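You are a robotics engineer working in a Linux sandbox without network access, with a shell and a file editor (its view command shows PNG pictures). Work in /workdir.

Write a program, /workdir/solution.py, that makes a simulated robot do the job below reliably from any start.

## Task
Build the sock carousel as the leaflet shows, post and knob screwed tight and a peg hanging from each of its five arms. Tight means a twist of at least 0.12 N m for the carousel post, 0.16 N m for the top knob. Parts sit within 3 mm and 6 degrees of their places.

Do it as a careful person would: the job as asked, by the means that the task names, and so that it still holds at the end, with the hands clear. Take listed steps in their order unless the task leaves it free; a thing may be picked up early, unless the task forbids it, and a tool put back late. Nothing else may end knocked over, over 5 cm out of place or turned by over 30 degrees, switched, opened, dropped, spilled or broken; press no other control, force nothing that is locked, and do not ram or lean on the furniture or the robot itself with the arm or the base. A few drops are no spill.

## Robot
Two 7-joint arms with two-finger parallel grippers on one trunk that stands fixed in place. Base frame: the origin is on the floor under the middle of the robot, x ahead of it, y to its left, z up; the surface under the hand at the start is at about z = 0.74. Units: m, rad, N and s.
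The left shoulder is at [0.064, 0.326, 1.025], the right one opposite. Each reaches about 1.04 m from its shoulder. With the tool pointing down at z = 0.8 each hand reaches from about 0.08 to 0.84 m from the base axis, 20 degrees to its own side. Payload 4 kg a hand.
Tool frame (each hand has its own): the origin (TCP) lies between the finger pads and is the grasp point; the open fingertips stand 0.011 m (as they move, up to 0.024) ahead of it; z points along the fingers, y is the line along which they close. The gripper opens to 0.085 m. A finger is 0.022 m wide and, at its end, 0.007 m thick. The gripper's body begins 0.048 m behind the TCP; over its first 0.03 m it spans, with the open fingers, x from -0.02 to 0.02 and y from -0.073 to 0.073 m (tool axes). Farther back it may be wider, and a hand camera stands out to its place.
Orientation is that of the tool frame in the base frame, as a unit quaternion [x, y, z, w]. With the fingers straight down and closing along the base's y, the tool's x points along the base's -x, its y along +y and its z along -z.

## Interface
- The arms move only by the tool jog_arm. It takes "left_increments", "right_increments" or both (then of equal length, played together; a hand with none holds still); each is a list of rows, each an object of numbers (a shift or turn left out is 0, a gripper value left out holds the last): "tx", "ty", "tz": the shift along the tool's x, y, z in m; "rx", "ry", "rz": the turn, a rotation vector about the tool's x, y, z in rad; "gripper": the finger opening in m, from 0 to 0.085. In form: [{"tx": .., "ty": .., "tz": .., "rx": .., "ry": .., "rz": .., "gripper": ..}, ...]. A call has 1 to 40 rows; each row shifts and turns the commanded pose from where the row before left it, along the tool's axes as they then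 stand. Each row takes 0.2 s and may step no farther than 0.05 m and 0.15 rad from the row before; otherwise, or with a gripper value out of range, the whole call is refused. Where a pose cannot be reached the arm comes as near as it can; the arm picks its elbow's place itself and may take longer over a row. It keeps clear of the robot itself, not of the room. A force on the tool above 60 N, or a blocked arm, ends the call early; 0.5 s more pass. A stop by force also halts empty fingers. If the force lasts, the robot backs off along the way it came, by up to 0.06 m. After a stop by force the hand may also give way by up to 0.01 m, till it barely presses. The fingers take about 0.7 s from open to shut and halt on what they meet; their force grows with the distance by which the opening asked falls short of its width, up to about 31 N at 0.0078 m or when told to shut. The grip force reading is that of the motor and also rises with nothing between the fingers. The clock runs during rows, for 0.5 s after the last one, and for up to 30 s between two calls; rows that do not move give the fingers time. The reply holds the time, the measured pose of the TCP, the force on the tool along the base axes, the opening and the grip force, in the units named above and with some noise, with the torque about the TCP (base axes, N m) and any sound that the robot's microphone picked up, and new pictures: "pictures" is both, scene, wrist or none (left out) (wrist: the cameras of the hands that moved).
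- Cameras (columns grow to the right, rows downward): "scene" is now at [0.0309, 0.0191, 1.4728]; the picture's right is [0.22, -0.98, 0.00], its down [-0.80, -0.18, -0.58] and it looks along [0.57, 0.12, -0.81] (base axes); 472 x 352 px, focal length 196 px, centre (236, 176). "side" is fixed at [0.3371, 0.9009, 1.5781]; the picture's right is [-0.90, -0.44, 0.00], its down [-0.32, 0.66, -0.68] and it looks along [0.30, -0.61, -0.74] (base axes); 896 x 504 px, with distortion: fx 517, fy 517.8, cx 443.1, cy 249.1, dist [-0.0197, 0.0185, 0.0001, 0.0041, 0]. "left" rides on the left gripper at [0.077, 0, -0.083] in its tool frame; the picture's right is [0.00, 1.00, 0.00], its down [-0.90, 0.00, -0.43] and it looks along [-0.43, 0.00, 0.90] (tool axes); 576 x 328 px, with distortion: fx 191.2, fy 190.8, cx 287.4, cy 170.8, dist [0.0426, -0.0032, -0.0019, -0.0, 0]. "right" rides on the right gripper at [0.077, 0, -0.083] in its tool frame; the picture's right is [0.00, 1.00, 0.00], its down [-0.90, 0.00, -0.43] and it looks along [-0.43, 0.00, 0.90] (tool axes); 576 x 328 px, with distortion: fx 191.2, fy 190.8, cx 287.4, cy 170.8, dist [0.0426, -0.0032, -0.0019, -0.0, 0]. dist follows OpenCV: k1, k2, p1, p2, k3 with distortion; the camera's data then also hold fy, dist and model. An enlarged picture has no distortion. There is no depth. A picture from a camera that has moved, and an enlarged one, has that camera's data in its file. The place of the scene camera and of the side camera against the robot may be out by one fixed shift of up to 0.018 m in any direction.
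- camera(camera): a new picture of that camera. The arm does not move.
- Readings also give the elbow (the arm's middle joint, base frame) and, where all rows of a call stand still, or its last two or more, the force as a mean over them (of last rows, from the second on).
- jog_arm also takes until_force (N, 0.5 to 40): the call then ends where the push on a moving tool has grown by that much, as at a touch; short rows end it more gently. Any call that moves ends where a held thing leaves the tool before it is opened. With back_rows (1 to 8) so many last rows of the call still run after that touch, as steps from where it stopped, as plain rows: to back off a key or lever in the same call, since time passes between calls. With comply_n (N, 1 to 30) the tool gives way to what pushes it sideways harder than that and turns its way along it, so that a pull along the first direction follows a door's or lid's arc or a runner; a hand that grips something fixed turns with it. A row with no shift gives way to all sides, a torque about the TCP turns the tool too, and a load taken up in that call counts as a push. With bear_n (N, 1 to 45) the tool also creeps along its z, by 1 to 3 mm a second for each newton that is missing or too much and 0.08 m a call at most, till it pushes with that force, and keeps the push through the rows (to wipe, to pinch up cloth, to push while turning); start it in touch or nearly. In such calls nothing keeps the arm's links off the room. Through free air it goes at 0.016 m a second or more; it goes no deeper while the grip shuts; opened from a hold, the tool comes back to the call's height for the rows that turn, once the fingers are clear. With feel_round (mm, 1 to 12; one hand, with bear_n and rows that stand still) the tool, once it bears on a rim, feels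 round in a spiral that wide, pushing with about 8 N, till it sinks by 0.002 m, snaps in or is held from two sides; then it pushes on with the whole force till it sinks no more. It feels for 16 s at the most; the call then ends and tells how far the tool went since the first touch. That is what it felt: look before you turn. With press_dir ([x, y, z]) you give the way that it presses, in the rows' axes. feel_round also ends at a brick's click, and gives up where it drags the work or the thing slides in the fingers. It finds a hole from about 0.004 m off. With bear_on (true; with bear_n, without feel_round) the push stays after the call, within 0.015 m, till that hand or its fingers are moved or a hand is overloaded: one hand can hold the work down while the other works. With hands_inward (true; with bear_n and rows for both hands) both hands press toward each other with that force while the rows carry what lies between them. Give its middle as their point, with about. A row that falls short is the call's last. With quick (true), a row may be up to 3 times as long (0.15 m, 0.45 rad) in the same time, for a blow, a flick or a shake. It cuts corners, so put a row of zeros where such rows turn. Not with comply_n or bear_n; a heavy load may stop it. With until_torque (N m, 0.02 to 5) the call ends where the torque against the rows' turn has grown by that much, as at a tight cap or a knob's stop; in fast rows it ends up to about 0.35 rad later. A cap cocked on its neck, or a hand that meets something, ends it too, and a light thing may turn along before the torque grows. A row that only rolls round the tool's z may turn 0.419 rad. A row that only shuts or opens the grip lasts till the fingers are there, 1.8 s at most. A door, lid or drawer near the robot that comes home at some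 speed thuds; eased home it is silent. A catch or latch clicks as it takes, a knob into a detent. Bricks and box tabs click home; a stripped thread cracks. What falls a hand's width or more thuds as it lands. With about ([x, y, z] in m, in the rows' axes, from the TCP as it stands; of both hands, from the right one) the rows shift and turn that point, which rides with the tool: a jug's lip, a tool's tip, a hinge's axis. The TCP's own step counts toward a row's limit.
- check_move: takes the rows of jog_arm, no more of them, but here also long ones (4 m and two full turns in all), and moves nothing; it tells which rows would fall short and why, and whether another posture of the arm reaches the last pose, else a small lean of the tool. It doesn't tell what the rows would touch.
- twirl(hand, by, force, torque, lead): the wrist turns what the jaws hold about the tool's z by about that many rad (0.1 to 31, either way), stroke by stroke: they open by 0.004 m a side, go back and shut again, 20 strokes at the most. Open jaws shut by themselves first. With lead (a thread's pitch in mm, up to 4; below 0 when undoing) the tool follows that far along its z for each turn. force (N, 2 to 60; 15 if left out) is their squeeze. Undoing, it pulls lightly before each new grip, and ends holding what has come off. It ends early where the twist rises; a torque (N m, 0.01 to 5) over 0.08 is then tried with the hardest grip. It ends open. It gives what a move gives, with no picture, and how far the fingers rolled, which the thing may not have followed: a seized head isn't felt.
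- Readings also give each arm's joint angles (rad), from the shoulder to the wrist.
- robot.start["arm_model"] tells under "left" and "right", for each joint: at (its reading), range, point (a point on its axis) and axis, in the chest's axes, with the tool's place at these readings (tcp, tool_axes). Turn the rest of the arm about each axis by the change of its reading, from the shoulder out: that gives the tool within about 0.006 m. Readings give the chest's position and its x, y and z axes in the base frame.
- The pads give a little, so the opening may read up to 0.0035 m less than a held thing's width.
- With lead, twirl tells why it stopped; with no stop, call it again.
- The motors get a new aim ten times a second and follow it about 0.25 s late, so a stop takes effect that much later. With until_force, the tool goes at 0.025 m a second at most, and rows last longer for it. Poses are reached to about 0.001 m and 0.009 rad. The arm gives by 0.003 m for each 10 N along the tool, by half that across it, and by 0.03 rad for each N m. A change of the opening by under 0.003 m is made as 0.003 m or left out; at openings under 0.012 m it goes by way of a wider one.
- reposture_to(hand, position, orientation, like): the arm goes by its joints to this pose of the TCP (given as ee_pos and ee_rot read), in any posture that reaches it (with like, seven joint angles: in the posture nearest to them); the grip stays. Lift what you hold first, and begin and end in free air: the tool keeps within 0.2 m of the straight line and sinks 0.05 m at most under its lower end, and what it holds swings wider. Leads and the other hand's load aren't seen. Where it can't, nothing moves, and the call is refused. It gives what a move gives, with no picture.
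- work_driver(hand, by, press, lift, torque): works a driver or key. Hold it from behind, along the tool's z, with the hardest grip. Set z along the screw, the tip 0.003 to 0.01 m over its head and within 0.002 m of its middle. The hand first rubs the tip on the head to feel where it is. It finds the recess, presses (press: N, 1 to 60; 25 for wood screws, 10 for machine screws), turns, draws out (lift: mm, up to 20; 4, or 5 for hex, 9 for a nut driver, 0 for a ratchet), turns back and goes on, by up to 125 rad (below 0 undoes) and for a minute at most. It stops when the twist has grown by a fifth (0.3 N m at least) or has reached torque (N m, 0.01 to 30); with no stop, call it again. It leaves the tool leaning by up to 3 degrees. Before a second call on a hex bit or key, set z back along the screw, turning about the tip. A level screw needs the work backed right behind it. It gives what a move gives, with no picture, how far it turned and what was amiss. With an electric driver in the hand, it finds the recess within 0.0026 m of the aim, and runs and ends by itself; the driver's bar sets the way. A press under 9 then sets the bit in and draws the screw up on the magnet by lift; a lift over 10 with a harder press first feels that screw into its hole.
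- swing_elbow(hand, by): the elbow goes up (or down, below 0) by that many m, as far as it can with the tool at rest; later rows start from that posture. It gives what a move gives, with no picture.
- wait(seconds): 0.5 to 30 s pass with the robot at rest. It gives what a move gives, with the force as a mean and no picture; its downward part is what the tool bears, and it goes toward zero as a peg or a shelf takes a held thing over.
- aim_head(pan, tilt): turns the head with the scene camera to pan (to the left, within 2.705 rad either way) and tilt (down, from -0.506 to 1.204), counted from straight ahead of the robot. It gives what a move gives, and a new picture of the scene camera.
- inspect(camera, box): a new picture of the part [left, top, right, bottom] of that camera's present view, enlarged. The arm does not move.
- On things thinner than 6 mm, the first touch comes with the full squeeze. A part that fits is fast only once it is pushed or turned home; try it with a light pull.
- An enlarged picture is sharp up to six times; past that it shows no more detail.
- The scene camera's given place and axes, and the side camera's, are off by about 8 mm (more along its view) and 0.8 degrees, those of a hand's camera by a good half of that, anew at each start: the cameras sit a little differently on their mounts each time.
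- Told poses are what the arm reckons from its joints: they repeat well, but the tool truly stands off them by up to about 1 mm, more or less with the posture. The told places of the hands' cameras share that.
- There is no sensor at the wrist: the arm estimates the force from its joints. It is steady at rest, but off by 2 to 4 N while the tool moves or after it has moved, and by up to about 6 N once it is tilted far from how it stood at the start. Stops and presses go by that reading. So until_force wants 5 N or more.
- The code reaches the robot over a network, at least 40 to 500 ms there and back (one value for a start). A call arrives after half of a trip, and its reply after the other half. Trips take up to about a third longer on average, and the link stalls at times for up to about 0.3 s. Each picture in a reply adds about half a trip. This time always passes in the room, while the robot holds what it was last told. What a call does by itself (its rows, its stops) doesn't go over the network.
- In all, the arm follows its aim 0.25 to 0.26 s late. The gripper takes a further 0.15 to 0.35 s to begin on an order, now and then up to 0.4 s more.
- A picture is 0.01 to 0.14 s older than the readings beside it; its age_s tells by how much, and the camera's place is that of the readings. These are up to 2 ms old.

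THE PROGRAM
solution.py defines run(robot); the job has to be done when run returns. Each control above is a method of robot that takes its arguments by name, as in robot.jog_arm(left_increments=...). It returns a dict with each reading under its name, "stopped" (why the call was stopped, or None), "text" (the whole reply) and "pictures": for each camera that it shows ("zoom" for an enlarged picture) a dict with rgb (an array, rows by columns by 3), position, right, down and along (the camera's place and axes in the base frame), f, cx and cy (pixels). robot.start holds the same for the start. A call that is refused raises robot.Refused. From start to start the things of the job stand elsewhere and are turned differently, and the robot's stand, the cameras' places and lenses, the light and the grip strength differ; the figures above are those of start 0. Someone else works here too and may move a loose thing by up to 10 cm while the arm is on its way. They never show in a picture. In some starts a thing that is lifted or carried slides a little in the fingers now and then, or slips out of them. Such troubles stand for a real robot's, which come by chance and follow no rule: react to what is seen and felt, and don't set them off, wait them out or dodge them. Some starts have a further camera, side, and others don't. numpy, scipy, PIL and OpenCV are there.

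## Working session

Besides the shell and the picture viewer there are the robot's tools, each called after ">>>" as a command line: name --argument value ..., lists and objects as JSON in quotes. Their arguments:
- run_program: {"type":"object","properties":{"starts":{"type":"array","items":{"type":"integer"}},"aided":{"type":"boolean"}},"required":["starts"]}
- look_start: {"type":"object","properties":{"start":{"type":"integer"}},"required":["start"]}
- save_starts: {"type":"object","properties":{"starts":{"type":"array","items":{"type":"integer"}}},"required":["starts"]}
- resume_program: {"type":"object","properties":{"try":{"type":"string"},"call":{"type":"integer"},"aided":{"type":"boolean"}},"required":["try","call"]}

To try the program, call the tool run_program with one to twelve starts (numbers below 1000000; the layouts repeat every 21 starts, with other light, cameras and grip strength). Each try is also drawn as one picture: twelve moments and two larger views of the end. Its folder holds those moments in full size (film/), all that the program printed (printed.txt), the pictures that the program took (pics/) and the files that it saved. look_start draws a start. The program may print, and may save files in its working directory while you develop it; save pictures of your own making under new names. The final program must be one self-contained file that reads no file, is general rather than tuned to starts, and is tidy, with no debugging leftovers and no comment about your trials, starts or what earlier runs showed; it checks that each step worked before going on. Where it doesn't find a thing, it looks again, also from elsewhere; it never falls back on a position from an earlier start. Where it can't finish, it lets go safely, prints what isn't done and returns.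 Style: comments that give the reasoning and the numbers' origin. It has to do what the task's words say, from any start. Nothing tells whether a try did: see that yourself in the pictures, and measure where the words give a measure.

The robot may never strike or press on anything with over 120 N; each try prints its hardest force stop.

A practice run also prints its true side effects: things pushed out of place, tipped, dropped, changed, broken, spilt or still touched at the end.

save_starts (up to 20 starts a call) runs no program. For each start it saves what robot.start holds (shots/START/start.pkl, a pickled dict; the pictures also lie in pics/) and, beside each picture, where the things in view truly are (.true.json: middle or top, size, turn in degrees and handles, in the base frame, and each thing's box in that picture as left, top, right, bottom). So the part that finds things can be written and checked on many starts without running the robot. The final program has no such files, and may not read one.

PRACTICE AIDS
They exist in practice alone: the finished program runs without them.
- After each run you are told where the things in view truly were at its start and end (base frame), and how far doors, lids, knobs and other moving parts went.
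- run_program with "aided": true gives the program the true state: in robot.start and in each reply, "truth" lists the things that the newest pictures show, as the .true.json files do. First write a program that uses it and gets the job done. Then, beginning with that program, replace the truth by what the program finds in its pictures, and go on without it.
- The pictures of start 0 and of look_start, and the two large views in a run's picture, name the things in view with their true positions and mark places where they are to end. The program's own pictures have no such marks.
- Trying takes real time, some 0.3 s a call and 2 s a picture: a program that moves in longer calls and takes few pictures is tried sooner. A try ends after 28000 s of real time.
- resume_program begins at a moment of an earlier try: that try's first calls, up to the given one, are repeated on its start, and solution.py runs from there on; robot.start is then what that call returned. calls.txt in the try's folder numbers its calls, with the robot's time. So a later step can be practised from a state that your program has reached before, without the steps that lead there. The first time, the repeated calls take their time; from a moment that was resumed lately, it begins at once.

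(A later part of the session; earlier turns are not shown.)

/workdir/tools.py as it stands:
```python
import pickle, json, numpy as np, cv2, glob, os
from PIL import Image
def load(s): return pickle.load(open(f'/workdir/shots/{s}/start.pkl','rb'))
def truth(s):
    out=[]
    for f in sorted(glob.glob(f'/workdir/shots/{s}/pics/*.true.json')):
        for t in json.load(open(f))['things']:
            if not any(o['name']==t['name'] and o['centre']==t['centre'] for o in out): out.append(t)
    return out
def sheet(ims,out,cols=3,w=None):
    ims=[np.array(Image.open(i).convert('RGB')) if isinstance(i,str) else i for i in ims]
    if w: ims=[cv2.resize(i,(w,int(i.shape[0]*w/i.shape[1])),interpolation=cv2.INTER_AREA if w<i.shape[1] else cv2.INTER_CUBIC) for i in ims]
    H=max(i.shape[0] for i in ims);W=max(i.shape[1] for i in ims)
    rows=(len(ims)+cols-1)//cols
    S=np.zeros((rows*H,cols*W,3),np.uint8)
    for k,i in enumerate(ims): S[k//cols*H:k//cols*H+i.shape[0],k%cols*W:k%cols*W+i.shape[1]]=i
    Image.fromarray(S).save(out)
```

>>> run_program --starts '[0,1,2,3,4,5,6,7,8,9,10,11]' --aided true

```text
start 0: the program ran to its end; ended at 28 s after 13 calls; force stops 0; side effects: none; picture: runs/007_start0/film.png
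truly, at the start (base frame, m): iron foot middle [0.731, 0.127, 0.761], turned 175.0 degrees; carousel hub middle [0.514, 0.289, 0.752], turned 153.0 degrees; carousel arm middle [0.54, 0.028, 0.747], turned -69.0 degrees; hanging peg middle [0.606, -0.048, 0.749], turned -1.0 degrees; carousel arm middle [0.579, 0.443, 0.759], turned 78.0 degrees; hanging peg middle [0.623, -0.286, 0.749], turned -151.0 degrees; carousel arm middle [0.346, 0.133, 0.747], turned -97.0 degrees; hanging peg middle [0.417, -0.207, 0.749], turned -158.0 degrees; carousel arm middle [0.438, 0.526, 0.747], turned 79.0 degrees; hanging peg middle [0.801, -0.059, 0.749], turned -50.0 degrees; carousel arm middle [0.482, 0.181, 0.747], turned 174.0 degrees; hanging peg middle [0.431, 0.01, 0.749], turned -117.0 degrees; locking disc middle [0.43, -0.109, 0.745], turned -2.0 degrees; carousel post middle [0.759, -0.229, 0.755], turned 18.0 degrees; top knob middle [0.317, 0.343, 0.752], turned 46.0 degrees; peg rack middle [0.6, -0.155, 0.771], turned -90.0 degrees
truly, at the end (base frame, m): iron foot middle [0.731, 0.127, 0.761], turned 175.0 degrees; carousel hub middle [0.514, 0.289, 0.752], turned 153.0 degrees; carousel arm middle [0.54, 0.028, 0.747], turned -69.0 degrees; hanging peg middle [0.606, -0.048, 0.749], turned -1.0 degrees; carousel arm middle [0.579, 0.443, 0.759], turned 78.0 degrees; hanging peg middle [0.623, -0.286, 0.749], turned -151.0 degrees; carousel arm middle [0.346, 0.133, 0.747], turned -97.0 degrees; hanging peg middle [0.417, -0.207, 0.749], turned -158.0 degrees; carousel arm middle [0.438, 0.526, 0.747], turned 79.0 degrees; hanging peg middle [0.801, -0.059, 0.749], turned -50.0 degrees; carousel arm middle [0.482, 0.181, 0.747], turned 174.0 degrees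; hanging peg middle [0.431, 0.01, 0.749], turned -117.0 degrees; locking disc middle [0.43, -0.109, 0.745], turned -2.0 degrees; carousel post middle [0.759, -0.229, 0.755], turned 18.0 degrees; top knob middle [0.317, 0.343, 0.752], turned 46.0 degrees; arm rest middle [0.616, 0.423, 0.751], turned -102.0 degrees
left dq [-2.841  1.15  -2.267 -0.25  -0.565 -0.072 -2.569] 8.2
right dq [-0.342 -0.019 -0.058 -0.119  0.     0.144 -2.822] 9.0
left dq [-0.618 -0.08  -0.14  -0.01  -0.234  0.553  0.543] 2.599999999999998
right dq [-0.679 -0.058 -0.241 -0.006 -0.192  0.557  0.501] 2.5

start 1: the program ran to its end; ended at 28 s after 13 calls; force stops 0; side effects: none; picture: runs/007_start1/film.png
truly, at the start (base frame, m): iron foot middle [0.608, 0.046, 0.761], turned -91.0 degrees; carousel hub middle [0.661, 0.234, 0.752], turned 50.0 degrees; carousel arm middle [0.72, 0.02, 0.757], turned -92.0 degrees; hanging peg middle [0.372, -0.157, 0.749], turned 19.0 degrees; carousel arm middle [0.481, 0.468, 0.747], turned 144.0 degrees; hanging peg middle [0.496, -0.196, 0.749], turned -2.0 degrees; carousel arm middle [0.477, 0.21, 0.747], turned -167.0 degrees; hanging peg middle [0.591, -0.267, 0.749], turned -17.0 degrees; carousel arm middle [0.78, 0.276, 0.747], turned 93.0 degrees; hanging peg middle [0.746, -0.297, 0.749], turned -70.0 degrees; carousel arm middle [0.823, 0.061, 0.747], turned -160.0 degrees; hanging peg middle [0.388, 0.011, 0.749], turned 148.0 degrees; locking disc middle [0.569, -0.085, 0.745], turned 14.0 degrees; carousel post middle [0.785, -0.018, 0.755], turned -108.0 degrees; top knob middle [0.758, 0.145, 0.752], turned 4.0 degrees; peg rack middle [0.65, -0.205, 0.771], turned -90.0 degrees
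truly, at the end (base frame, m): iron foot middle [0.608, 0.046, 0.761], turned -91.0 degrees; carousel hub middle [0.661, 0.234, 0.752], turned 50.0 degrees; carousel arm middle [0.72, 0.02, 0.757], turned -92.0 degrees; hanging peg middle [0.372, -0.157, 0.749], turned 19.0 degrees; carousel arm middle [0.481, 0.468, 0.747], turned 144.0 degrees; hanging peg middle [0.496, -0.196, 0.749], turned -2.0 degrees; carousel arm middle [0.477, 0.21, 0.747], turned -167.0 degrees; hanging peg middle [0.591, -0.267, 0.749], turned -17.0 degrees; carousel arm middle [0.78, 0.276, 0.747], turned 93.0 degrees; hanging peg middle [0.746, -0.297, 0.749], turned -70.0 degrees; carousel arm middle [0.823, 0.061, 0.747], turned -160.0 degrees; hanging peg middle [0.388, 0.011, 0.749], turned 148.0 degrees; locking disc middle [0.569, -0.085, 0.745], turned 14.0 degrees; carousel post middle [0.785, -0.018, 0.755], turned -108.0 degrees; top knob middle [0.758, 0.145, 0.752], turned 4.0 degrees
left dq [-0.358 -0.223 -0.075  0.043 -0.125  0.151 -2.857] 9.0
right dq [ 0.215 -0.323  0.523 -0.266 -0.392  0.117 -2.752] 8.7
left dq [-0.623 -0.077 -0.154 -0.006 -0.218  0.555  0.532] 2.599999999999998
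right dq [-0.563 -0.099 -0.051 -0.009 -0.283  0.541  0.574] 2.400000000000002

start 2: the program ran to its end; ended at 34 s after 13 calls; force stops 0; side effects: none; picture: runs/007_start2/film.png
truly, at the start (base frame, m): iron foot middle [0.511, 0.019, 0.761], turned 92.0 degrees; carousel hub middle [0.546, -0.124, 0.752], turned 118.0 degrees; carousel arm middle [0.588, 0.189, 0.747], turned 33.0 degrees; hanging peg middle [0.665, -0.07, 0.749], turned 133.0 degrees; carousel arm middle [0.736, 0.106, 0.747], turned -89.0 degrees; hanging peg middle [0.774, -0.189, 0.749], turned 117.0 degrees; carousel arm middle [0.411, 0.161, 0.747], turned -144.0 degrees; hanging peg middle [0.807, -0.029, 0.749], turned -154.0 degrees; carousel arm middle [0.628, 0.353, 0.759], turned 102.0 degrees; hanging peg middle [0.485, -0.338, 0.749], turned -110.0 degrees; carousel arm middle [0.668, 0.361, 0.759], turned 102.0 degrees; hanging peg middle [0.382, -0.261, 0.749], turned -167.0 degrees; locking disc middle [0.34, -0.056, 0.745], turned -7.0 degrees; carousel post middle [0.64, 0.022, 0.755], turned -107.0 degrees; top knob middle [0.712, 0.233, 0.752], turned -179.0 degrees; peg rack middle [0.6, -0.255, 0.771], turned -90.0 degrees
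truly, at the end (base frame, m): iron foot middle [0.511, 0.019, 0.761], turned 92.0 degrees; carousel hub middle [0.546, -0.124, 0.752], turned 118.0 degrees; carousel arm middle [0.588, 0.189, 0.747], turned 33.0 degrees; hanging peg middle [0.665, -0.07, 0.749], turned 133.0 degrees; carousel arm middle [0.736, 0.106, 0.747], turned -89.0 degrees; hanging peg middle [0.774, -0.189, 0.749], turned 117.0 degrees; carousel arm middle [0.411, 0.161, 0.747], turned -144.0 degrees; hanging peg middle [0.807, -0.029, 0.749], turned -154.0 degrees; carousel arm middle [0.628, 0.353, 0.759], turned 102.0 degrees; hanging peg middle [0.485, -0.338, 0.749], turned -110.0 degrees; carousel arm middle [0.668, 0.361, 0.759], turned 102.0 degrees; hanging peg middle [0.382, -0.261, 0.749], turned -167.0 degrees; locking disc middle [0.34, -0.056, 0.745], turned -7.0 degrees; carousel post middle [0.64, 0.022, 0.755], turned -107.0 degrees; top knob middle [0.712, 0.233, 0.752], turned -179.0 degrees; arm rest middle [0.59, 0.332, 0.751], turned -78.0 degrees
left dq [-0.474  0.073 -0.341 -0.164  0.121  0.163 -2.974] 9.5
right dq [-0.086 -0.187  0.133 -0.11  -0.181  0.184 -2.885] 9.399999999999999
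left dq [-0.608 -0.078 -0.133 -0.011 -0.227  0.555  0.538] 3.3000000000000007
right dq [-0.618 -0.082 -0.145  0.001 -0.223  0.544  0.532] 2.6999999999999993

start 3: the program ran to its end; ended at 30 s after 13 calls; force stops 0; side effects: none; picture: runs/007_start3/film.png
truly, at the start (base frame, m): iron foot middle [0.509, 0.063, 0.761], turned -173.0 degrees; carousel hub middle [0.345, 0.248, 0.752], turned 116.0 degrees; carousel arm middle [0.514, 0.383, 0.759], turned 85.0 degrees; hanging peg middle [0.873, -0.084, 0.749], turned 161.0 degrees; carousel arm middle [0.555, 0.38, 0.759], turned 85.0 degrees; hanging peg middle [0.36, -0.073, 0.749], turned -120.0 degrees; carousel arm middle [0.399, 0.402, 0.747], turned -137.0 degrees; hanging peg middle [0.49, -0.274, 0.749], turned 27.0 degrees; carousel arm middle [0.637, 0.373, 0.759], turned 85.0 degrees; hanging peg middle [0.463, -0.115, 0.749], turned -82.0 degrees; carousel arm middle [0.781, 0.006, 0.747], turned -71.0 degrees; hanging peg middle [0.804, -0.094, 0.749], turned -89.0 degrees; locking disc middle [0.7, -0.315, 0.745], turned -115.0 degrees; carousel post middle [0.701, 0.121, 0.755], turned -100.0 degrees; top knob middle [0.635, 0.257, 0.752], turned 7.0 degrees; peg rack middle [0.6, -0.205, 0.771], turned -90.0 degrees
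truly, at the end (base frame, m): iron foot middle [0.509, 0.063, 0.761], turned -173.0 degrees; carousel hub middle [0.345, 0.248, 0.752], turned 116.0 degrees; carousel arm middle [0.514, 0.383, 0.759], turned 85.0 degrees; hanging peg middle [0.873, -0.084, 0.749], turned 161.0 degrees; carousel arm middle [0.555, 0.38, 0.759], turned 85.0 degrees; hanging peg middle [0.36, -0.073, 0.749], turned -120.0 degrees; carousel arm middle [0.399, 0.402, 0.747], turned -137.0 degrees; hanging peg middle [0.49, -0.274, 0.749], turned 27.0 degrees; carousel arm middle [0.637, 0.373, 0.759], turned 85.0 degrees; hanging peg middle [0.463, -0.115, 0.749], turned -82.0 degrees; carousel arm middle [0.781, 0.006, 0.747], turned -71.0 degrees; hanging peg middle [0.804, -0.094, 0.749], turned -89.0 degrees; locking disc middle [0.7, -0.315, 0.745], turned -115.0 degrees; carousel post middle [0.701, 0.121, 0.755], turned -100.0 degrees; top knob middle [0.635, 0.257, 0.752], turned 7.0 degrees; arm rest middle [0.595, 0.364, 0.751], turned -95.0 degrees
left dq [-0.085 -0.063 -0.115 -0.271 -0.023  0.336 -3.091] 9.7
right dq [ 0.099 -0.245  0.305 -0.287 -0.298  0.284 -2.819] 8.900000000000002
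left dq [-0.665 -0.068 -0.214  0.001 -0.207  0.546  0.515] 2.8000000000000007
right dq [-0.627 -0.077 -0.159 -0.004 -0.218  0.551  0.529] 2.3999999999999986

start 4: the program ran to its end; ended at 32 s after 13 calls; force stops 0; side effects: none; picture: runs/007_start4/film.png
truly, at the start (base frame, m): iron foot middle [0.66, 0.11, 0.761], turned -90.0 degrees; carousel hub middle [0.806, 0.272, 0.752], turned 67.0 degrees; carousel arm middle [0.425, 0.179, 0.747], turned -92.0 degrees; hanging peg middle [0.666, -0.278, 0.749], turned 145.0 degrees; carousel arm middle [0.793, 0.15, 0.747], turned 61.0 degrees; hanging peg middle [0.505, 0.12, 0.749], turned 61.0 degrees; carousel arm middle [0.69, 0.395, 0.759], turned 90.0 degrees; hanging peg middle [0.763, -0.272, 0.749], turned -7.0 degrees; carousel arm middle [0.635, 0.277, 0.747], turned -151.0 degrees; hanging peg middle [0.513, -0.055, 0.749], turned 117.0 degrees; carousel arm middle [0.511, 0.376, 0.747], turned 78.0 degrees; hanging peg middle [0.634, -0.069, 0.749], turned -63.0 degrees; locking disc middle [0.429, 0.029, 0.745], turned 22.0 degrees; carousel post middle [0.854, 0.119, 0.755], turned -87.0 degrees; top knob middle [0.746, 0.473, 0.752], turned -124.0 degrees; arm rest middle [0.69, 0.383, 0.751], turned -90.0 degrees
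truly, at the end (base frame, m): iron foot middle [0.66, 0.11, 0.761], turned -90.0 degrees; carousel hub middle [0.806, 0.272, 0.752], turned 67.0 degrees; carousel arm middle [0.425, 0.179, 0.747], turned -92.0 degrees; hanging peg middle [0.666, -0.278, 0.749], turned 145.0 degrees; carousel arm middle [0.793, 0.15, 0.747], turned 61.0 degrees; hanging peg middle [0.505, 0.12, 0.749], turned 61.0 degrees; carousel arm middle [0.69, 0.395, 0.759], turned 90.0 degrees; hanging peg middle [0.763, -0.272, 0.749], turned -7.0 degrees; carousel arm middle [0.635, 0.277, 0.747], turned -151.0 degrees; hanging peg middle [0.513, -0.055, 0.749], turned 117.0 degrees; carousel arm middle [0.511, 0.376, 0.747], turned 78.0 degrees; hanging peg middle [0.634, -0.069, 0.749], turned -63.0 degrees; locking disc middle [0.429, 0.029, 0.745], turned 22.0 degrees; carousel post middle [0.854, 0.119, 0.755], turned -87.0 degrees; top knob middle [0.746, 0.473, 0.752], turned -124.0 degrees
left dq [-0.124 -0.148  0.054 -0.077 -0.126  0.159 -2.936] 9.3
right dq [-0.285  0.014 -0.042 -0.141  0.018  0.14  -2.865] 9.3
left dq [-0.625 -0.075 -0.161 -0.004 -0.212  0.551  0.525] 3.0
right dq [-0.612 -0.083 -0.126 -0.007 -0.239  0.55   0.554] 2.5

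start 5: the program ran to its end; ended at 30 s after 13 calls; force stops 0; side effects: none; picture: runs/007_start5/film.png
truly, at the start (base frame, m): iron foot middle [0.62, 0.006, 0.761], turned -177.0 degrees; carousel hub middle [0.586, 0.164, 0.752], turned -52.0 degrees; carousel arm middle [0.56, 0.37, 0.759], turned 67.0 degrees; hanging peg middle [0.472, -0.27, 0.749], turned -146.0 degrees; carousel arm middle [0.598, 0.354, 0.759], turned 67.0 degrees; hanging peg middle [0.809, -0.182, 0.749], turned 46.0 degrees; carousel arm middle [0.479, 0.054, 0.747], turned -111.0 degrees; hanging peg middle [0.369, -0.133, 0.749], turned 156.0 degrees; carousel arm middle [0.355, 0.208, 0.747], turned -109.0 degrees; hanging peg middle [0.587, -0.346, 0.749], turned 23.0 degrees; carousel arm middle [0.789, 0.087, 0.747], turned -128.0 degrees; hanging peg middle [0.831, -0.327, 0.749], turned -94.0 degrees; locking disc middle [0.478, -0.095, 0.745], turned -13.0 degrees; carousel post middle [0.595, -0.162, 0.755], turned -55.0 degrees; top knob middle [0.67, 0.224, 0.752], turned 14.0 degrees; peg rack middle [0.65, -0.255, 0.771], turned -90.0 degrees
truly, at the end (base frame, m): iron foot middle [0.62, 0.006, 0.761], turned -177.0 degrees; carousel hub middle [0.586, 0.164, 0.752], turned -52.0 degrees; carousel arm middle [0.56, 0.37, 0.759], turned 67.0 degrees; hanging peg middle [0.472, -0.27, 0.749], turned -146.0 degrees; carousel arm middle [0.598, 0.354, 0.759], turned 67.0 degrees; hanging peg middle [0.809, -0.182, 0.749], turned 46.0 degrees; carousel arm middle [0.479, 0.054, 0.747], turned -111.0 degrees; hanging peg middle [0.369, -0.133, 0.749], turned 156.0 degrees; carousel arm middle [0.355, 0.208, 0.747], turned -109.0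 degrees; hanging peg middle [0.587, -0.346, 0.749], turned 23.0 degrees; carousel arm middle [0.789, 0.087, 0.747], turned -128.0 degrees; hanging peg middle [0.831, -0.327, 0.749], turned -94.0 degrees; locking disc middle [0.478, -0.095, 0.745], turned -13.0 degrees; carousel post middle [0.595, -0.162, 0.755], turned -55.0 degrees; top knob middle [0.67, 0.224, 0.752], turned 14.0 degrees
left dq [-0.645 -0.279 -0.351  0.162 -0.021  0.165 -2.852] 9.0
right dq [ 0.208 -0.351  0.32  -0.112 -0.375  0.176 -2.99 ] 9.5
left dq [-0.616 -0.084 -0.136 -0.001 -0.228  0.546  0.541] 2.900000000000002
right dq [-0.609 -0.086 -0.123 -0.003 -0.238  0.546  0.546] 2.3999999999999986

start 6: the program ran to its end; ended at 31 s after 13 calls; force stops 0; side effects: none; picture: runs/007_start6/film.png
truly, at the start (base frame, m): iron foot middle [0.553, 0.145, 0.761], turned -93.0 degrees; carousel hub middle [0.344, 0.398, 0.752], turned -158.0 degrees; carousel arm middle [0.374, 0.257, 0.747], turned 61.0 degrees; hanging peg middle [0.546, -0.232, 0.749], turned -6.0 degrees; carousel arm middle [0.497, 0.309, 0.747], turned -36.0 degrees; hanging peg middle [0.44, -0.155, 0.749], turned 26.0 degrees; carousel arm middle [0.743, 0.274, 0.747], turned -61.0 degrees; hanging peg middle [0.435, -0.012, 0.749], turned -46.0 degrees; carousel arm middle [0.596, 0.312, 0.747], turned -108.0 degrees; hanging peg middle [0.702, -0.203, 0.749], turned 38.0 degrees; carousel arm middle [0.672, 0.445, 0.759], turned 90.0 degrees; hanging peg middle [0.871, 0.009, 0.749], turned -39.0 degrees; locking disc middle [0.391, 0.083, 0.745], turned 35.0 degrees; carousel post middle [0.705, 0.122, 0.755], turned -59.0 degrees; top knob middle [0.761, 0.489, 0.752], turned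 -19.0 degrees; peg rack middle [0.6, -0.105, 0.771], turned -90.0 degrees
truly, at the end (base frame, m): iron foot middle [0.553, 0.145, 0.761], turned -93.0 degrees; carousel hub middle [0.344, 0.398, 0.752], turned -158.0 degrees; carousel arm middle [0.374, 0.257, 0.747], turned 61.0 degrees; hanging peg middle [0.546, -0.232, 0.749], turned -6.0 degrees; carousel arm middle [0.497, 0.309, 0.747], turned -36.0 degrees; hanging peg middle [0.44, -0.155, 0.749], turned 26.0 degrees; carousel arm middle [0.743, 0.274, 0.747], turned -61.0 degrees; hanging peg middle [0.435, -0.012, 0.749], turned -46.0 degrees; carousel arm middle [0.596, 0.312, 0.747], turned -108.0 degrees; hanging peg middle [0.702, -0.203, 0.749], turned 38.0 degrees; carousel arm middle [0.672, 0.445, 0.759], turned 90.0 degrees; hanging peg middle [0.871, 0.009, 0.749], turned -39.0 degrees; locking disc middle [0.391, 0.083, 0.745], turned 35.0 degrees; carousel post middle [0.705, 0.122, 0.755], turned -59.0 degrees; top knob middle [0.761, 0.489, 0.752], turned -19.0 degrees; arm rest middle [0.59, 0.433, 0.751], turned -90.0 degrees
left dq [-0.371 -0.013 -0.434 -0.085  0.111  0.175 -3.17 ] 10.0
right dq [-0.098 -0.157  0.115 -0.04  -0.15   0.108 -2.92 ] 9.3
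left dq [-0.62  -0.082 -0.136 -0.005 -0.234  0.55   0.547] 2.6999999999999993
right dq [-0.608 -0.08  -0.128 -0.005 -0.231  0.55   0.543] 2.5

start 7: the program ran to its end; ended at 31 s after 13 calls; force stops 0; side effects: none; picture: runs/007_start7/film.png
truly, at the start (base frame, m): iron foot middle [0.653, -0.043, 0.761], turned -88.0 degrees; carousel hub middle [0.485, 0.031, 0.752], turned 117.0 degrees; carousel arm middle [0.464, 0.16, 0.747], turned 103.0 degrees; hanging peg middle [0.445, -0.076, 0.749], turned 10.0 degrees; carousel arm middle [0.623, 0.257, 0.759], turned 95.0 degrees; hanging peg middle [0.503, -0.303, 0.749], turned -173.0 degrees; carousel arm middle [0.663, 0.261, 0.759], turned 95.0 degrees; hanging peg middle [0.902, -0.326, 0.749], turned 6.0 degrees; carousel arm middle [0.815, 0.095, 0.747], turned -100.0 degrees; hanging peg middle [0.484, -0.19, 0.749], turned -117.0 degrees; carousel arm middle [0.579, 0.131, 0.747], turned -175.0 degrees; hanging peg middle [0.821, -0.002, 0.749], turned 1.0 degrees; locking disc middle [0.514, -0.086, 0.745], turned 52.0 degrees; carousel post middle [0.692, -0.424, 0.755], turned 162.0 degrees; top knob middle [0.75, 0.124, 0.752], turned 3.0 degrees; peg rack middle [0.7, -0.305, 0.771], turned -90.0 degrees
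truly, at the end (base frame, m): iron foot middle [0.653, -0.043, 0.761], turned -88.0 degrees; carousel hub middle [0.485, 0.031, 0.752], turned 117.0 degrees; carousel arm middle [0.464, 0.16, 0.747], turned 103.0 degrees; hanging peg middle [0.445, -0.076, 0.749], turned 10.0 degrees; carousel arm middle [0.623, 0.257, 0.759], turned 95.0 degrees; hanging peg middle [0.503, -0.303, 0.749], turned -173.0 degrees; carousel arm middle [0.663, 0.261, 0.759], turned 95.0 degrees; hanging peg middle [0.902, -0.326, 0.749], turned 6.0 degrees; carousel arm middle [0.815, 0.095, 0.747], turned -100.0 degrees; hanging peg middle [0.484, -0.19, 0.749], turned -117.0 degrees; carousel arm middle [0.579, 0.131, 0.747], turned -175.0 degrees; hanging peg middle [0.821, -0.002, 0.749], turned 1.0 degrees; locking disc middle [0.514, -0.086, 0.745], turned 52.0 degrees; carousel post middle [0.692, -0.424, 0.755], turned 162.0 degrees; top knob middle [0.75, 0.124, 0.752], turned 3.0 degrees
left dq [-0.333 -0.164 -0.222 -0.163 -0.049  0.339 -2.962] 9.4
right dq [ 0.107 -0.258  0.192 -0.154 -0.26   0.239 -2.988] 9.499999999999998
left dq [-0.622 -0.083 -0.149  0.    -0.225  0.547  0.534] 2.6999999999999993
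right dq [-0.595 -0.086 -0.12  -0.007 -0.227  0.553  0.53 ] 2.5

start 8: the program ran to its end; ended at 29 s after 13 calls; force stops 0; side effects: none; picture: runs/007_start8/film.png
truly, at the start (base frame, m): iron foot middle [0.668, 0.104, 0.761], turned -85.0 degrees; carousel hub middle [0.642, 0.266, 0.752], turned 58.0 degrees; carousel arm middle [0.505, 0.167, 0.747], turned -112.0 degrees; hanging peg middle [0.606, -0.031, 0.749], turned 5.0 degrees; carousel arm middle [0.655, 0.381, 0.759], turned 99.0 degrees; hanging peg middle [0.651, -0.285, 0.749], turned 128.0 degrees; carousel arm middle [0.682, 0.477, 0.747], turned -1.0 degrees; hanging peg middle [0.537, -0.173, 0.749], turned -29.0 degrees; carousel arm middle [0.846, 0.08, 0.747], turned -104.0 degrees; hanging peg middle [0.855, -0.159, 0.749], turned -174.0 degrees; carousel arm middle [0.433, 0.306, 0.747], turned 83.0 degrees; hanging peg middle [0.676, -0.041, 0.749], turned -25.0 degrees; locking disc middle [0.433, 0.008, 0.745], turned 45.0 degrees; carousel post middle [0.87, 0.212, 0.755], turned -24.0 degrees; top knob middle [0.546, -0.005, 0.752], turned -176.0 degrees; peg rack middle [0.7, -0.155, 0.771], turned -90.0 degrees
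truly, at the end (base frame, m): iron foot middle [0.668, 0.104, 0.761], turned -85.0 degrees; carousel hub middle [0.642, 0.266, 0.752], turned 58.0 degrees; carousel arm middle [0.505, 0.167, 0.747], turned -112.0 degrees; hanging peg middle [0.606, -0.031, 0.749], turned 5.0 degrees; carousel arm middle [0.655, 0.381, 0.759], turned 99.0 degrees; hanging peg middle [0.651, -0.285, 0.749], turned 128.0 degrees; carousel arm middle [0.682, 0.477, 0.747], turned -1.0 degrees; hanging peg middle [0.537, -0.173, 0.749], turned -29.0 degrees; carousel arm middle [0.846, 0.08, 0.747], turned -104.0 degrees; hanging peg middle [0.855, -0.159, 0.749], turned -174.0 degrees; carousel arm middle [0.433, 0.306, 0.747], turned 83.0 degrees; hanging peg middle [0.676, -0.041, 0.749], turned -25.0 degrees; locking disc middle [0.433, 0.008, 0.745], turned 45.0 degrees; carousel post middle [0.87, 0.212, 0.755], turned -24.0 degrees; top knob middle [0.546, -0.005, 0.752], turned -176.0 degrees
left dq [ 0.215 -0.254  0.202 -0.119 -0.26   0.199 -3.109] 9.7
right dq [-0.562 -0.262 -0.281  0.093 -0.057  0.196 -2.848] 9.0
left dq [-0.61  -0.084 -0.133  0.    -0.224  0.546  0.526] 2.3999999999999986
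right dq [-0.602 -0.089 -0.117 -0.002 -0.24   0.546  0.544] 2.3999999999999986

start 9: the program ran to its end; ended at 28 s after 13 calls; force stops 0; side effects: none; picture: runs/007_start9/film.png
truly, at the start (base frame, m): iron foot middle [0.586, 0.165, 0.761], turned 170.0 degrees; carousel hub middle [0.365, 0.273, 0.752], turned -60.0 degrees; carousel arm middle [0.773, 0.388, 0.747], turned 97.0 degrees; hanging peg middle [0.446, -0.277, 0.749], turned -41.0 degrees; carousel arm middle [0.615, 0.435, 0.747], turned 6.0 degrees; hanging peg middle [0.462, -0.153, 0.749], turned -126.0 degrees; carousel arm middle [0.746, 0.064, 0.747], turned 91.0 degrees; hanging peg middle [0.854, -0.015, 0.749], turned 128.0 degrees; carousel arm middle [0.671, 0.336, 0.759], turned 94.0 degrees; hanging peg middle [0.482, -0.071, 0.749], turned -103.0 degrees; carousel arm middle [0.712, 0.339, 0.759], turned 94.0 degrees; hanging peg middle [0.798, -0.126, 0.749], turned 109.0 degrees; locking disc middle [0.422, 0.05, 0.745], turned 85.0 degrees; carousel post middle [0.705, -0.302, 0.755], turned 34.0 degrees; top knob middle [0.771, 0.25, 0.752], turned -155.0 degrees; arm rest middle [0.631, 0.321, 0.751], turned -86.0 degrees
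truly, at the end (base frame, m): iron foot middle [0.586, 0.165, 0.761], turned 170.0 degrees; carousel hub middle [0.365, 0.273, 0.752], turned -60.0 degrees; carousel arm middle [0.773, 0.388, 0.747], turned 97.0 degrees; hanging peg middle [0.446, -0.277, 0.749], turned -41.0 degrees; carousel arm middle [0.615, 0.435, 0.747], turned 6.0 degrees; hanging peg middle [0.462, -0.153, 0.749], turned -126.0 degrees; carousel arm middle [0.746, 0.064, 0.747], turned 91.0 degrees; hanging peg middle [0.854, -0.015, 0.749], turned 128.0 degrees; carousel arm middle [0.671, 0.336, 0.759], turned 94.0 degrees; hanging peg middle [0.482, -0.071, 0.749], turned -103.0 degrees; carousel arm middle [0.712, 0.339, 0.759], turned 94.0 degrees; hanging peg middle [0.798, -0.126, 0.749], turned 109.0 degrees; locking disc middle [0.422, 0.05, 0.745], turned 85.0 degrees; carousel post middle [0.705, -0.302, 0.755], turned 34.0 degrees; top knob middle [0.771, 0.25, 0.752], turned -155.0 degrees
left dq [ 0.164 -0.403  0.377 -0.068 -0.436  0.124 -2.917] 9.2
right dq [ 0.061 -0.181  0.261 -0.172 -0.218  0.183 -2.889] 9.0
left dq [-0.606 -0.085 -0.129  0.    -0.227  0.548  0.532] 2.5
right dq [-0.602 -0.082 -0.119 -0.009 -0.241  0.552  0.545] 2.3000000000000007

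start 10: the program ran to its end; ended at 33 s after 13 calls; force stops 0; side effects: none; picture: runs/007_start10/film.png
truly, at the start (base frame, m): iron foot middle [0.66, 0.01, 0.761], turned -90.0 degrees; carousel hub middle [0.636, 0.175, 0.752], turned 97.0 degrees; carousel arm middle [0.598, 0.324, 0.759], turned 98.0 degrees; hanging peg middle [0.508, -0.169, 0.749], turned 175.0 degrees; carousel arm middle [0.376, 0.126, 0.747], turned 21.0 degrees; hanging peg middle [0.514, -0.015, 0.749], turned -153.0 degrees; carousel arm middle [0.679, 0.336, 0.759], turned 98.0 degrees; hanging peg middle [0.805, -0.037, 0.749], turned 87.0 degrees; carousel arm middle [0.498, 0.109, 0.747], turned -90.0 degrees; hanging peg middle [0.582, -0.141, 0.749], turned -18.0 degrees; carousel arm middle [0.766, 0.202, 0.747], turned 137.0 degrees; hanging peg middle [0.762, -0.322, 0.749], turned 67.0 degrees; locking disc middle [0.884, 0.08, 0.745], turned 146.0 degrees; carousel post middle [0.642, -0.099, 0.755], turned -36.0 degrees; top knob middle [0.675, -0.172, 0.752], turned 93.0 degrees; arm rest middle [0.681, 0.324, 0.751], turned -82.0 degrees
truly, at the end (base frame, m): iron foot middle [0.66, 0.01, 0.761], turned -90.0 degrees; carousel hub middle [0.636, 0.175, 0.752], turned 97.0 degrees; carousel arm middle [0.598, 0.324, 0.759], turned 98.0 degrees; hanging peg middle [0.508, -0.169, 0.749], turned 175.0 degrees; carousel arm middle [0.376, 0.126, 0.747], turned 21.0 degrees; hanging peg middle [0.514, -0.015, 0.749], turned -153.0 degrees; carousel arm middle [0.679, 0.336, 0.759], turned 98.0 degrees; hanging peg middle [0.805, -0.037, 0.749], turned 87.0 degrees; carousel arm middle [0.498, 0.109, 0.747], turned -90.0 degrees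; hanging peg middle [0.582, -0.141, 0.749], turned -18.0 degrees; carousel arm middle [0.766, 0.202, 0.747], turned 137.0 degrees; hanging peg middle [0.762, -0.322, 0.749], turned 67.0 degrees; locking disc middle [0.884, 0.08, 0.745], turned 146.0 degrees; carousel post middle [0.642, -0.099, 0.755], turned -36.0 degrees; top knob middle [0.675, -0.172, 0.752], turned 93.0 degrees
left dq [-0.232 -0.146 -0.148 -0.207 -0.063  0.345 -2.98 ] 9.5
right dq [-0.213  0.022  0.016 -0.169  0.01   0.146 -2.876] 9.3
left dq [-0.627 -0.081 -0.15  -0.004 -0.227  0.548  0.543] 3.1000000000000014
right dq [-0.602 -0.082 -0.121 -0.012 -0.236  0.555  0.544] 2.6000000000000014

start 11: the program ran to its end; ended at 29 s after 13 calls; force stops 0; side effects: none; picture: runs/007_start11/film.png
truly, at the start (base frame, m): iron foot middle [0.558, 0.146, 0.761], turned -87.0 degrees; carousel hub middle [0.398, 0.469, 0.752], turned -65.0 degrees; carousel arm middle [0.72, 0.151, 0.747], turned -81.0 degrees; hanging peg middle [0.516, -0.105, 0.78], turned -90.0 degrees; carousel arm middle [0.519, 0.402, 0.759], turned 85.0 degrees; hanging peg middle [0.398, -0.167, 0.749], turned 58.0 degrees; carousel arm middle [0.383, 0.102, 0.747], turned -102.0 degrees; hanging peg middle [0.6, -0.105, 0.78], turned -90.0 degrees; carousel arm middle [0.6, 0.395, 0.759], turned 85.0 degrees; hanging peg middle [0.408, -0.005, 0.749], turned -104.0 degrees; carousel arm middle [0.641, 0.391, 0.759], turned 85.0 degrees; hanging peg middle [0.542, -0.17, 0.749], turned 73.0 degrees; locking disc middle [0.559, -0.022, 0.745], turned -101.0 degrees; carousel post middle [0.793, -0.029, 0.755], turned 36.0 degrees; top knob middle [0.821, 0.145, 0.752], turned 62.0 degrees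; peg rack middle [0.6, -0.105, 0.771], turned -90.0 degrees
truly, at the end (base frame, m): iron foot middle [0.558, 0.146, 0.761], turned -87.0 degrees; carousel hub middle [0.398, 0.469, 0.752], turned -65.0 degrees; carousel arm middle [0.72, 0.151, 0.747], turned -81.0 degrees; hanging peg middle [0.516, -0.105, 0.78], turned -90.0 degrees; carousel arm middle [0.519, 0.402, 0.759], turned 85.0 degrees; hanging peg middle [0.398, -0.167, 0.749], turned 58.0 degrees; carousel arm middle [0.383, 0.102, 0.747], turned -102.0 degrees; hanging peg middle [0.6, -0.105, 0.78], turned -90.0 degrees; carousel arm middle [0.6, 0.395, 0.759], turned 85.0 degrees; hanging peg middle [0.408, -0.005, 0.749], turned -104.0 degrees; carousel arm middle [0.641, 0.391, 0.759], turned 85.0 degrees; hanging peg middle [0.542, -0.17, 0.749], turned 73.0 degrees; locking disc middle [0.559, -0.022, 0.745], turned -101.0 degrees; carousel post middle [0.793, -0.029, 0.755], turned 36.0 degrees; top knob middle [0.821, 0.145, 0.752], turned 62.0 degrees; arm rest middle [0.558, 0.386, 0.751], turned -95.0 degrees
left dq [ 0.304 -0.092  0.398 -0.144 -0.159  0.065 -3.026] 9.5
right dq [-0.208 -0.244  0.038 -0.142 -0.199  0.285 -2.828] 9.0
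left dq [-0.621 -0.078 -0.143 -0.009 -0.232  0.553  0.542] 2.599999999999998
right dq [-0.621 -0.082 -0.144 -0.005 -0.227  0.549  0.536] 2.400000000000002
```

```bash
cd /workdir; ls runs
```

```text
003_start0
004_start0
005_start2
006_start2
007_start0
007_start1
007_start10
007_start11
007_start2
007_start3
007_start4
007_start5
007_start6
007_start7
007_start8
007_start9
```

```bash
cd /workdir; python -c "
from tools import *
L=lambda f:pickle.load(open(f,'rb'))['pic']['rgb']
sheet([L(f) for s in (1,5,8) for f in sorted(glob.glob(f'runs/007_start{s}/00[0-3]*.pkl'))],'v/a.png',cols=4,w=480)
for f in sorted(glob.glob('runs/007_start1/*.pkl')):
    p=pickle.load(open(f,'rb'))['pic'];print(f,p['rgb'].shape,{k:v for k,v in p.items() if k!='rgb'})
"
```

```text
runs/007_start1/000_near_left.pkl (326, 576, 3) {'position': array([0.5469, 0.2696, 1.2019]), 'right': array([-1.e-04, -1.e+00, -1.e-04]), 'down': array([-0.9021,  0.    ,  0.4315]), 'along': array([-4.315e-01,  2.000e-04, -9.021e-01]), 'f': 321.0, 'cx': 287.0, 'cy': 277.1, 'age_s': 0.027}
runs/007_start1/001_far_left.pkl (326, 576, 3) {'position': array([0.6475, 0.2707, 1.2488]), 'right': array([ 0.0038, -1.    ,  0.0033]), 'down': array([-0.9985, -0.0039, -0.056 ]), 'along': array([ 0.0561, -0.0031, -0.9985]), 'f': 321.0, 'cx': 287.0, 'cy': 277.1, 'age_s': 0.04}
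runs/007_start1/002_near_right.pkl (326, 576, 3) {'position': array([ 0.5458, -0.2696,  1.2027]), 'right': array([ 0.0017, -1.    ,  0.0035]), 'down': array([-0.9046, -0.    ,  0.4261]), 'along': array([-0.4261, -0.0039, -0.9046]), 'f': 321.0, 'cx': 287.0, 'cy': 277.1, 'age_s': 0.05}
runs/007_start1/003_far_right.pkl (326, 576, 3) {'position': array([ 0.6471, -0.2697,  1.2493]), 'right': array([ 8.e-04, -1.e+00,  2.e-03]), 'down': array([-9.984e-01, -9.000e-04, -5.540e-02]), 'along': array([ 0.0554, -0.002 , -0.9984]), 'f': 321.0, 'cx': 287.0, 'cy': 277.1, 'age_s': 0.026}
runs/007_start1/004_head.pkl (352, 472, 3) {'position': array([0.0371, 0.0048, 1.4776]), 'right': array([ 0.0506, -0.9987,  0.    ]), 'down': array([-0.7825, -0.0397, -0.6214]), 'along': array([ 0.6206,  0.0315, -0.7835]), 'f': 204.4, 'cx': 236.0, 'cy': 176.0, 'age_s': 0.049}
runs/007_start1/005_headl.pkl (352, 472, 3) {'position': array([0.037 , 0.0048, 1.4776]), 'right': array([ 0.0506, -0.9987,  0.    ]), 'down': array([-0.7825, -0.0396, -0.6214]), 'along': array([ 0.6206,  0.0314, -0.7835]), 'f': 327.0, 'cx': 328.8, 'cy': 185.6, 'age_s': 0.033}
runs/007_start1/006_headr.pkl (352, 472, 3) {'position': array([0.037 , 0.0048, 1.4776]), 'right': array([ 0.0506, -0.9987,  0.    ]), 'down': array([-0.7825, -0.0396, -0.6214]), 'along': array([ 0.6206,  0.0314, -0.7835]), 'f': 327.0, 'cx': 143.2, 'cy': 185.6, 'age_s': 0.04}
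```

View /workdir/v/a.png

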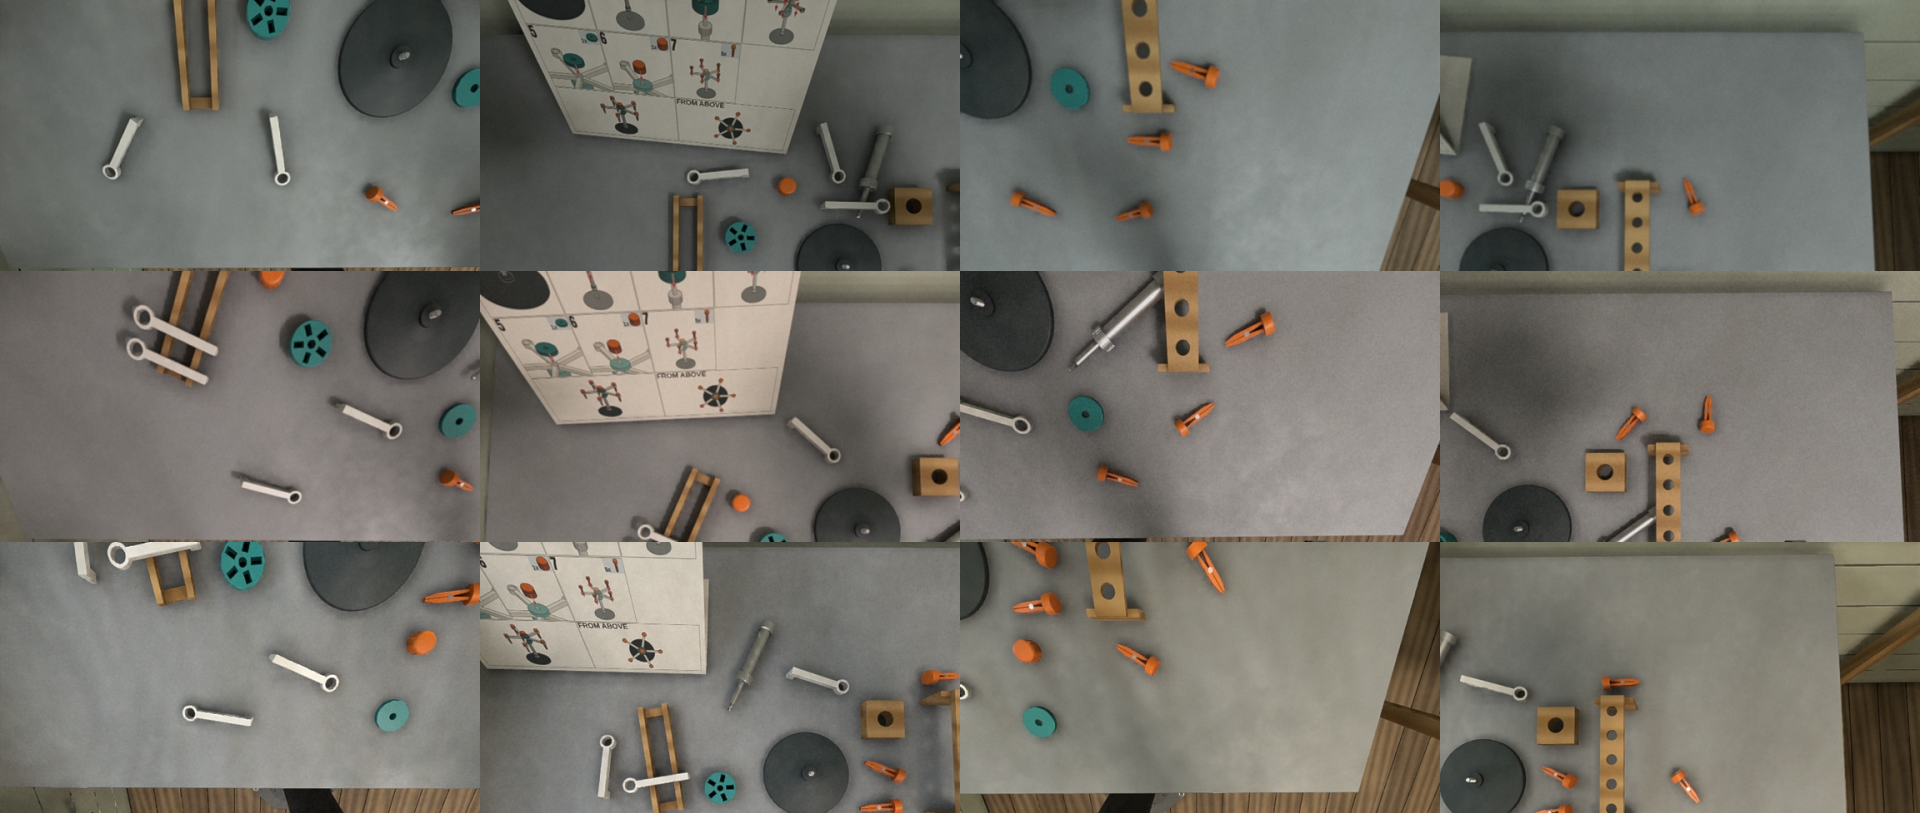

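```bash
cd /workdir; python -c "
from tools import *
L=lambda f:pickle.load(open(f,'rb'))['pic']['rgb']
sheet([L(f) for s in (1,5,11) for f in sorted(glob.glob(f'runs/007_start{s}/00[4-6]*.pkl'))],'v/a.png',cols=3,w=560)
"; ls shots/1/pics shots/2/pics shots/3/pics; python - <<'E'
from tools import *
seen={}
for s in range(40):
    for t in truth(s):
        seen.setdefault(t['name'],[]).append((s,t['centre'],t['size'],t['yaw'],t['tilt']))
for k,v in seen.items():
    print(k,len(v), v[:3] if k not in('carousel arm','hanging peg','iron foot','carousel hub','top knob','locking disc','carousel post') else '')
E
```

```text
shots/1/pics:
000_left.json
000_left.png
000_left.true.json
000_right.json
000_right.png
000_right.true.json
000_scene.json
000_scene.png
000_scene.true.json
000_side.json
000_side.png
000_side.true.json

shots/2/pics:
000_left.json
000_left.png
000_left.true.json
000_right.json
000_right.png
000_right.true.json
000_scene.json
000_scene.png
000_scene.true.json
000_side.json
000_side.png
000_side.true.json

shots/3/pics:
000_left.json
000_left.png
000_left.true.json
000_right.json
000_right.png
000_right.true.json
000_scene.json
000_scene.png
000_scene.true.json
000_side.json
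000_side.png
000_side.true.json
iron foot 40 
carousel hub 40 
carousel arm 200 
hanging peg 200 
locking disc 40 
carousel post 40 
top knob 40 
peg rack 33 [(0, [0.6, -0.155, 0.771], [0.07, 0.224, 0.062], -90.0, 0), (1, [0.65, -0.205, 0.771], [0.07, 0.224, 0.062], -90.0, 0), (2, [0.6, -0.255, 0.771], [0.07, 0.224, 0.062], -90.0, 0)]
arm rest 7 [(4, [0.69, 0.383, 0.751], [0.055, 0.2, 0.022], -90.0, 0), (9, [0.631, 0.321, 0.751], [0.055, 0.2, 0.022], -86.0, 0), (10, [0.681, 0.324, 0.751], [0.055, 0.2, 0.022], -82.0, 0)]
```

View /workdir/v/a.png

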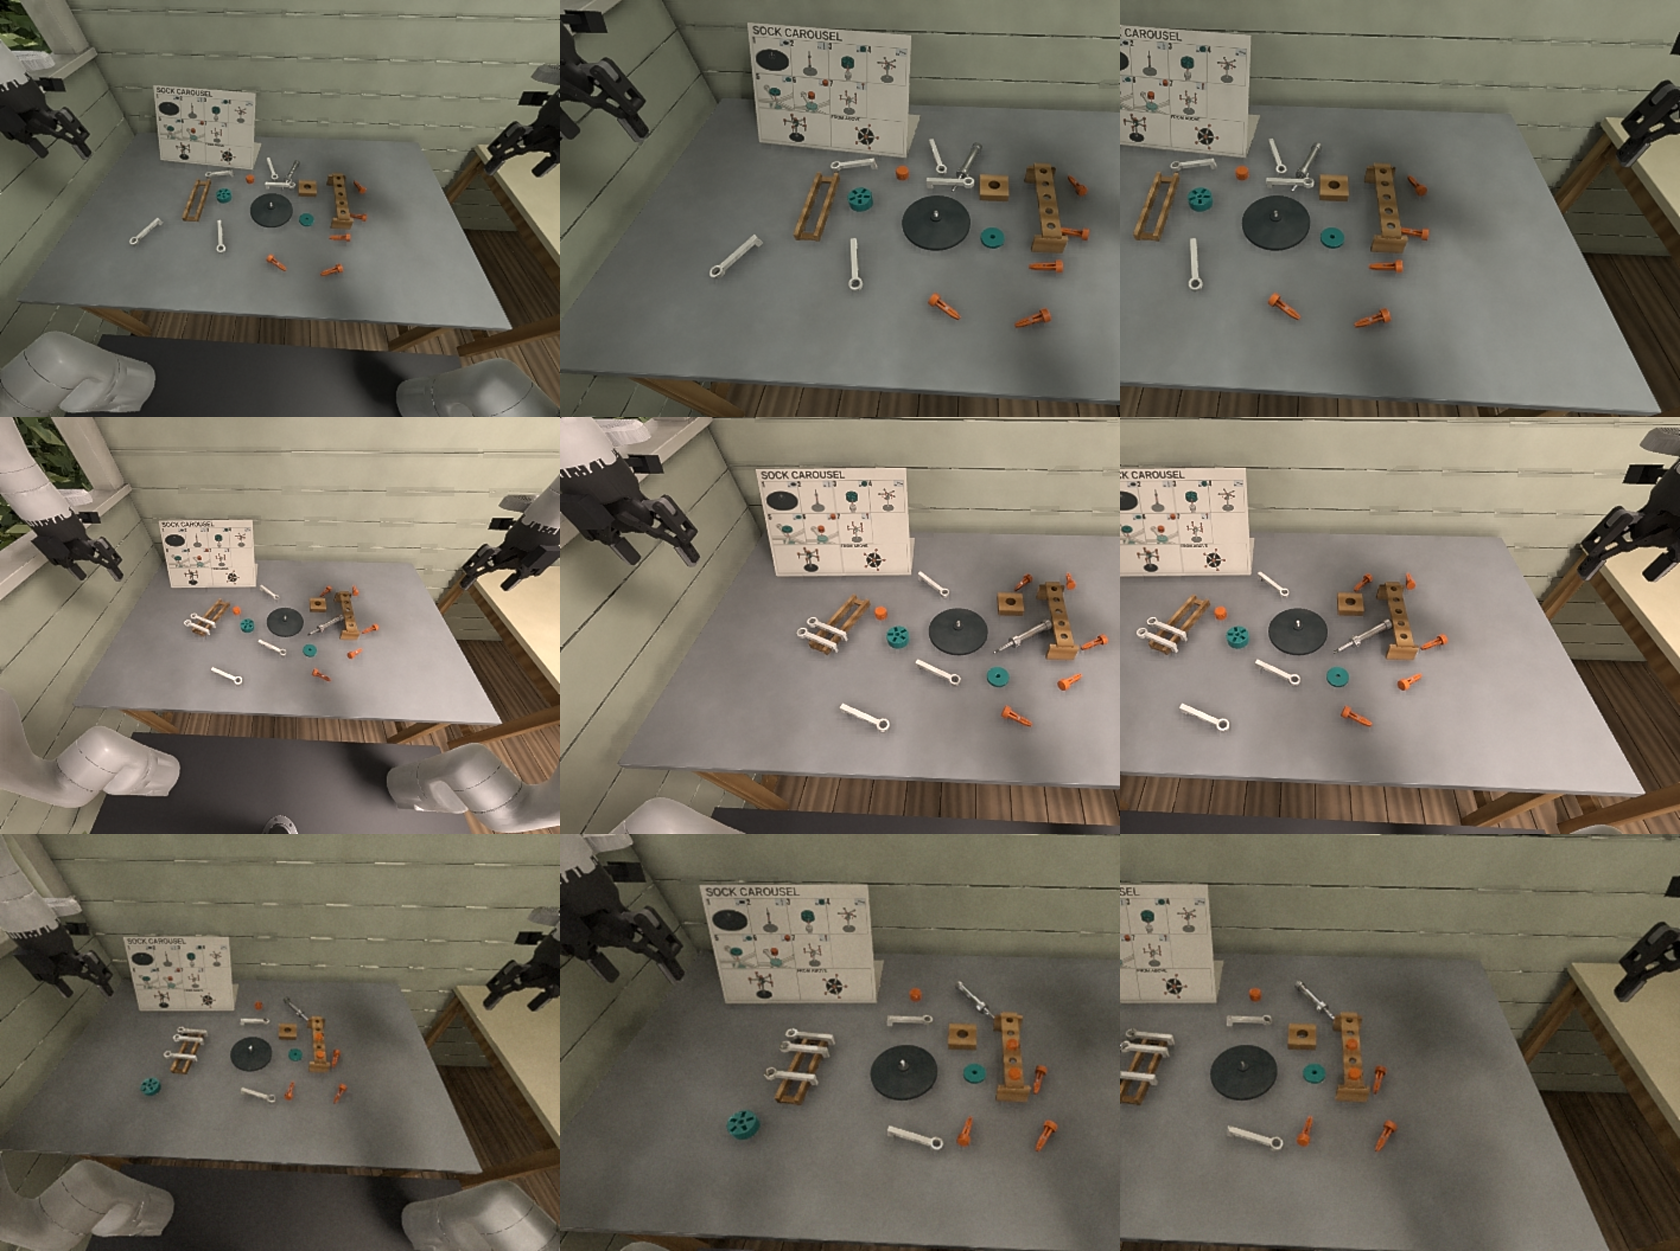

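```bash
cd /workdir; cat > ex/g2.py <<'E'
from tools import *
L=lambda f:pickle.load(open(f,'rb'))['pic']
g=lambda im,k:np.clip((im/255.)**k*255,0,255).astype(np.uint8)
ims=[g(L('runs/003_start0/005_foot_z.pkl')['rgb'],.5),g(L('runs/005_start2/026_stud_right.pkl')['rgb'],.5),L('runs/005_start2/012_armrest.pkl')['rgb']]
def rect(p,z,c,half=.144):
    u,v=np.meshgrid(np.arange(-288,288),np.arange(-200,200));s=half/288
    P=np.stack([c[0]-u*s,c[1]+v*s,0*u+z],-1)-p['position']
    d=P@p['along'];G=np.stack([p['f']*(P@p['right'])/d+p['cx'],p['f']*(P@p['down'])/d+p['cy']],-1).astype(np.float32)
    im=cv2.remap(p['rgb'],G,None,cv2.INTER_CUBIC)
    for k in range(8,576,40): cv2.line(im,(k,0),(k,6),(255,255,0))
    for k in range(0,400,40): cv2.line(im,(0,k),(6,k),(255,255,0))
    return im
ims+=[rect(L('runs/007_start8/003_far_right.pkl'),.802,[.72,-.125]),rect(L('runs/007_start8/003_far_right.pkl'),.765,[.72,-.09]),rect(L('runs/007_start8/001_far_left.pkl'),.762,[.7,.33])]
sheet(ims,'v/a.png',cols=3)
E
python ex/g2.py
```

```text
(no output)
```

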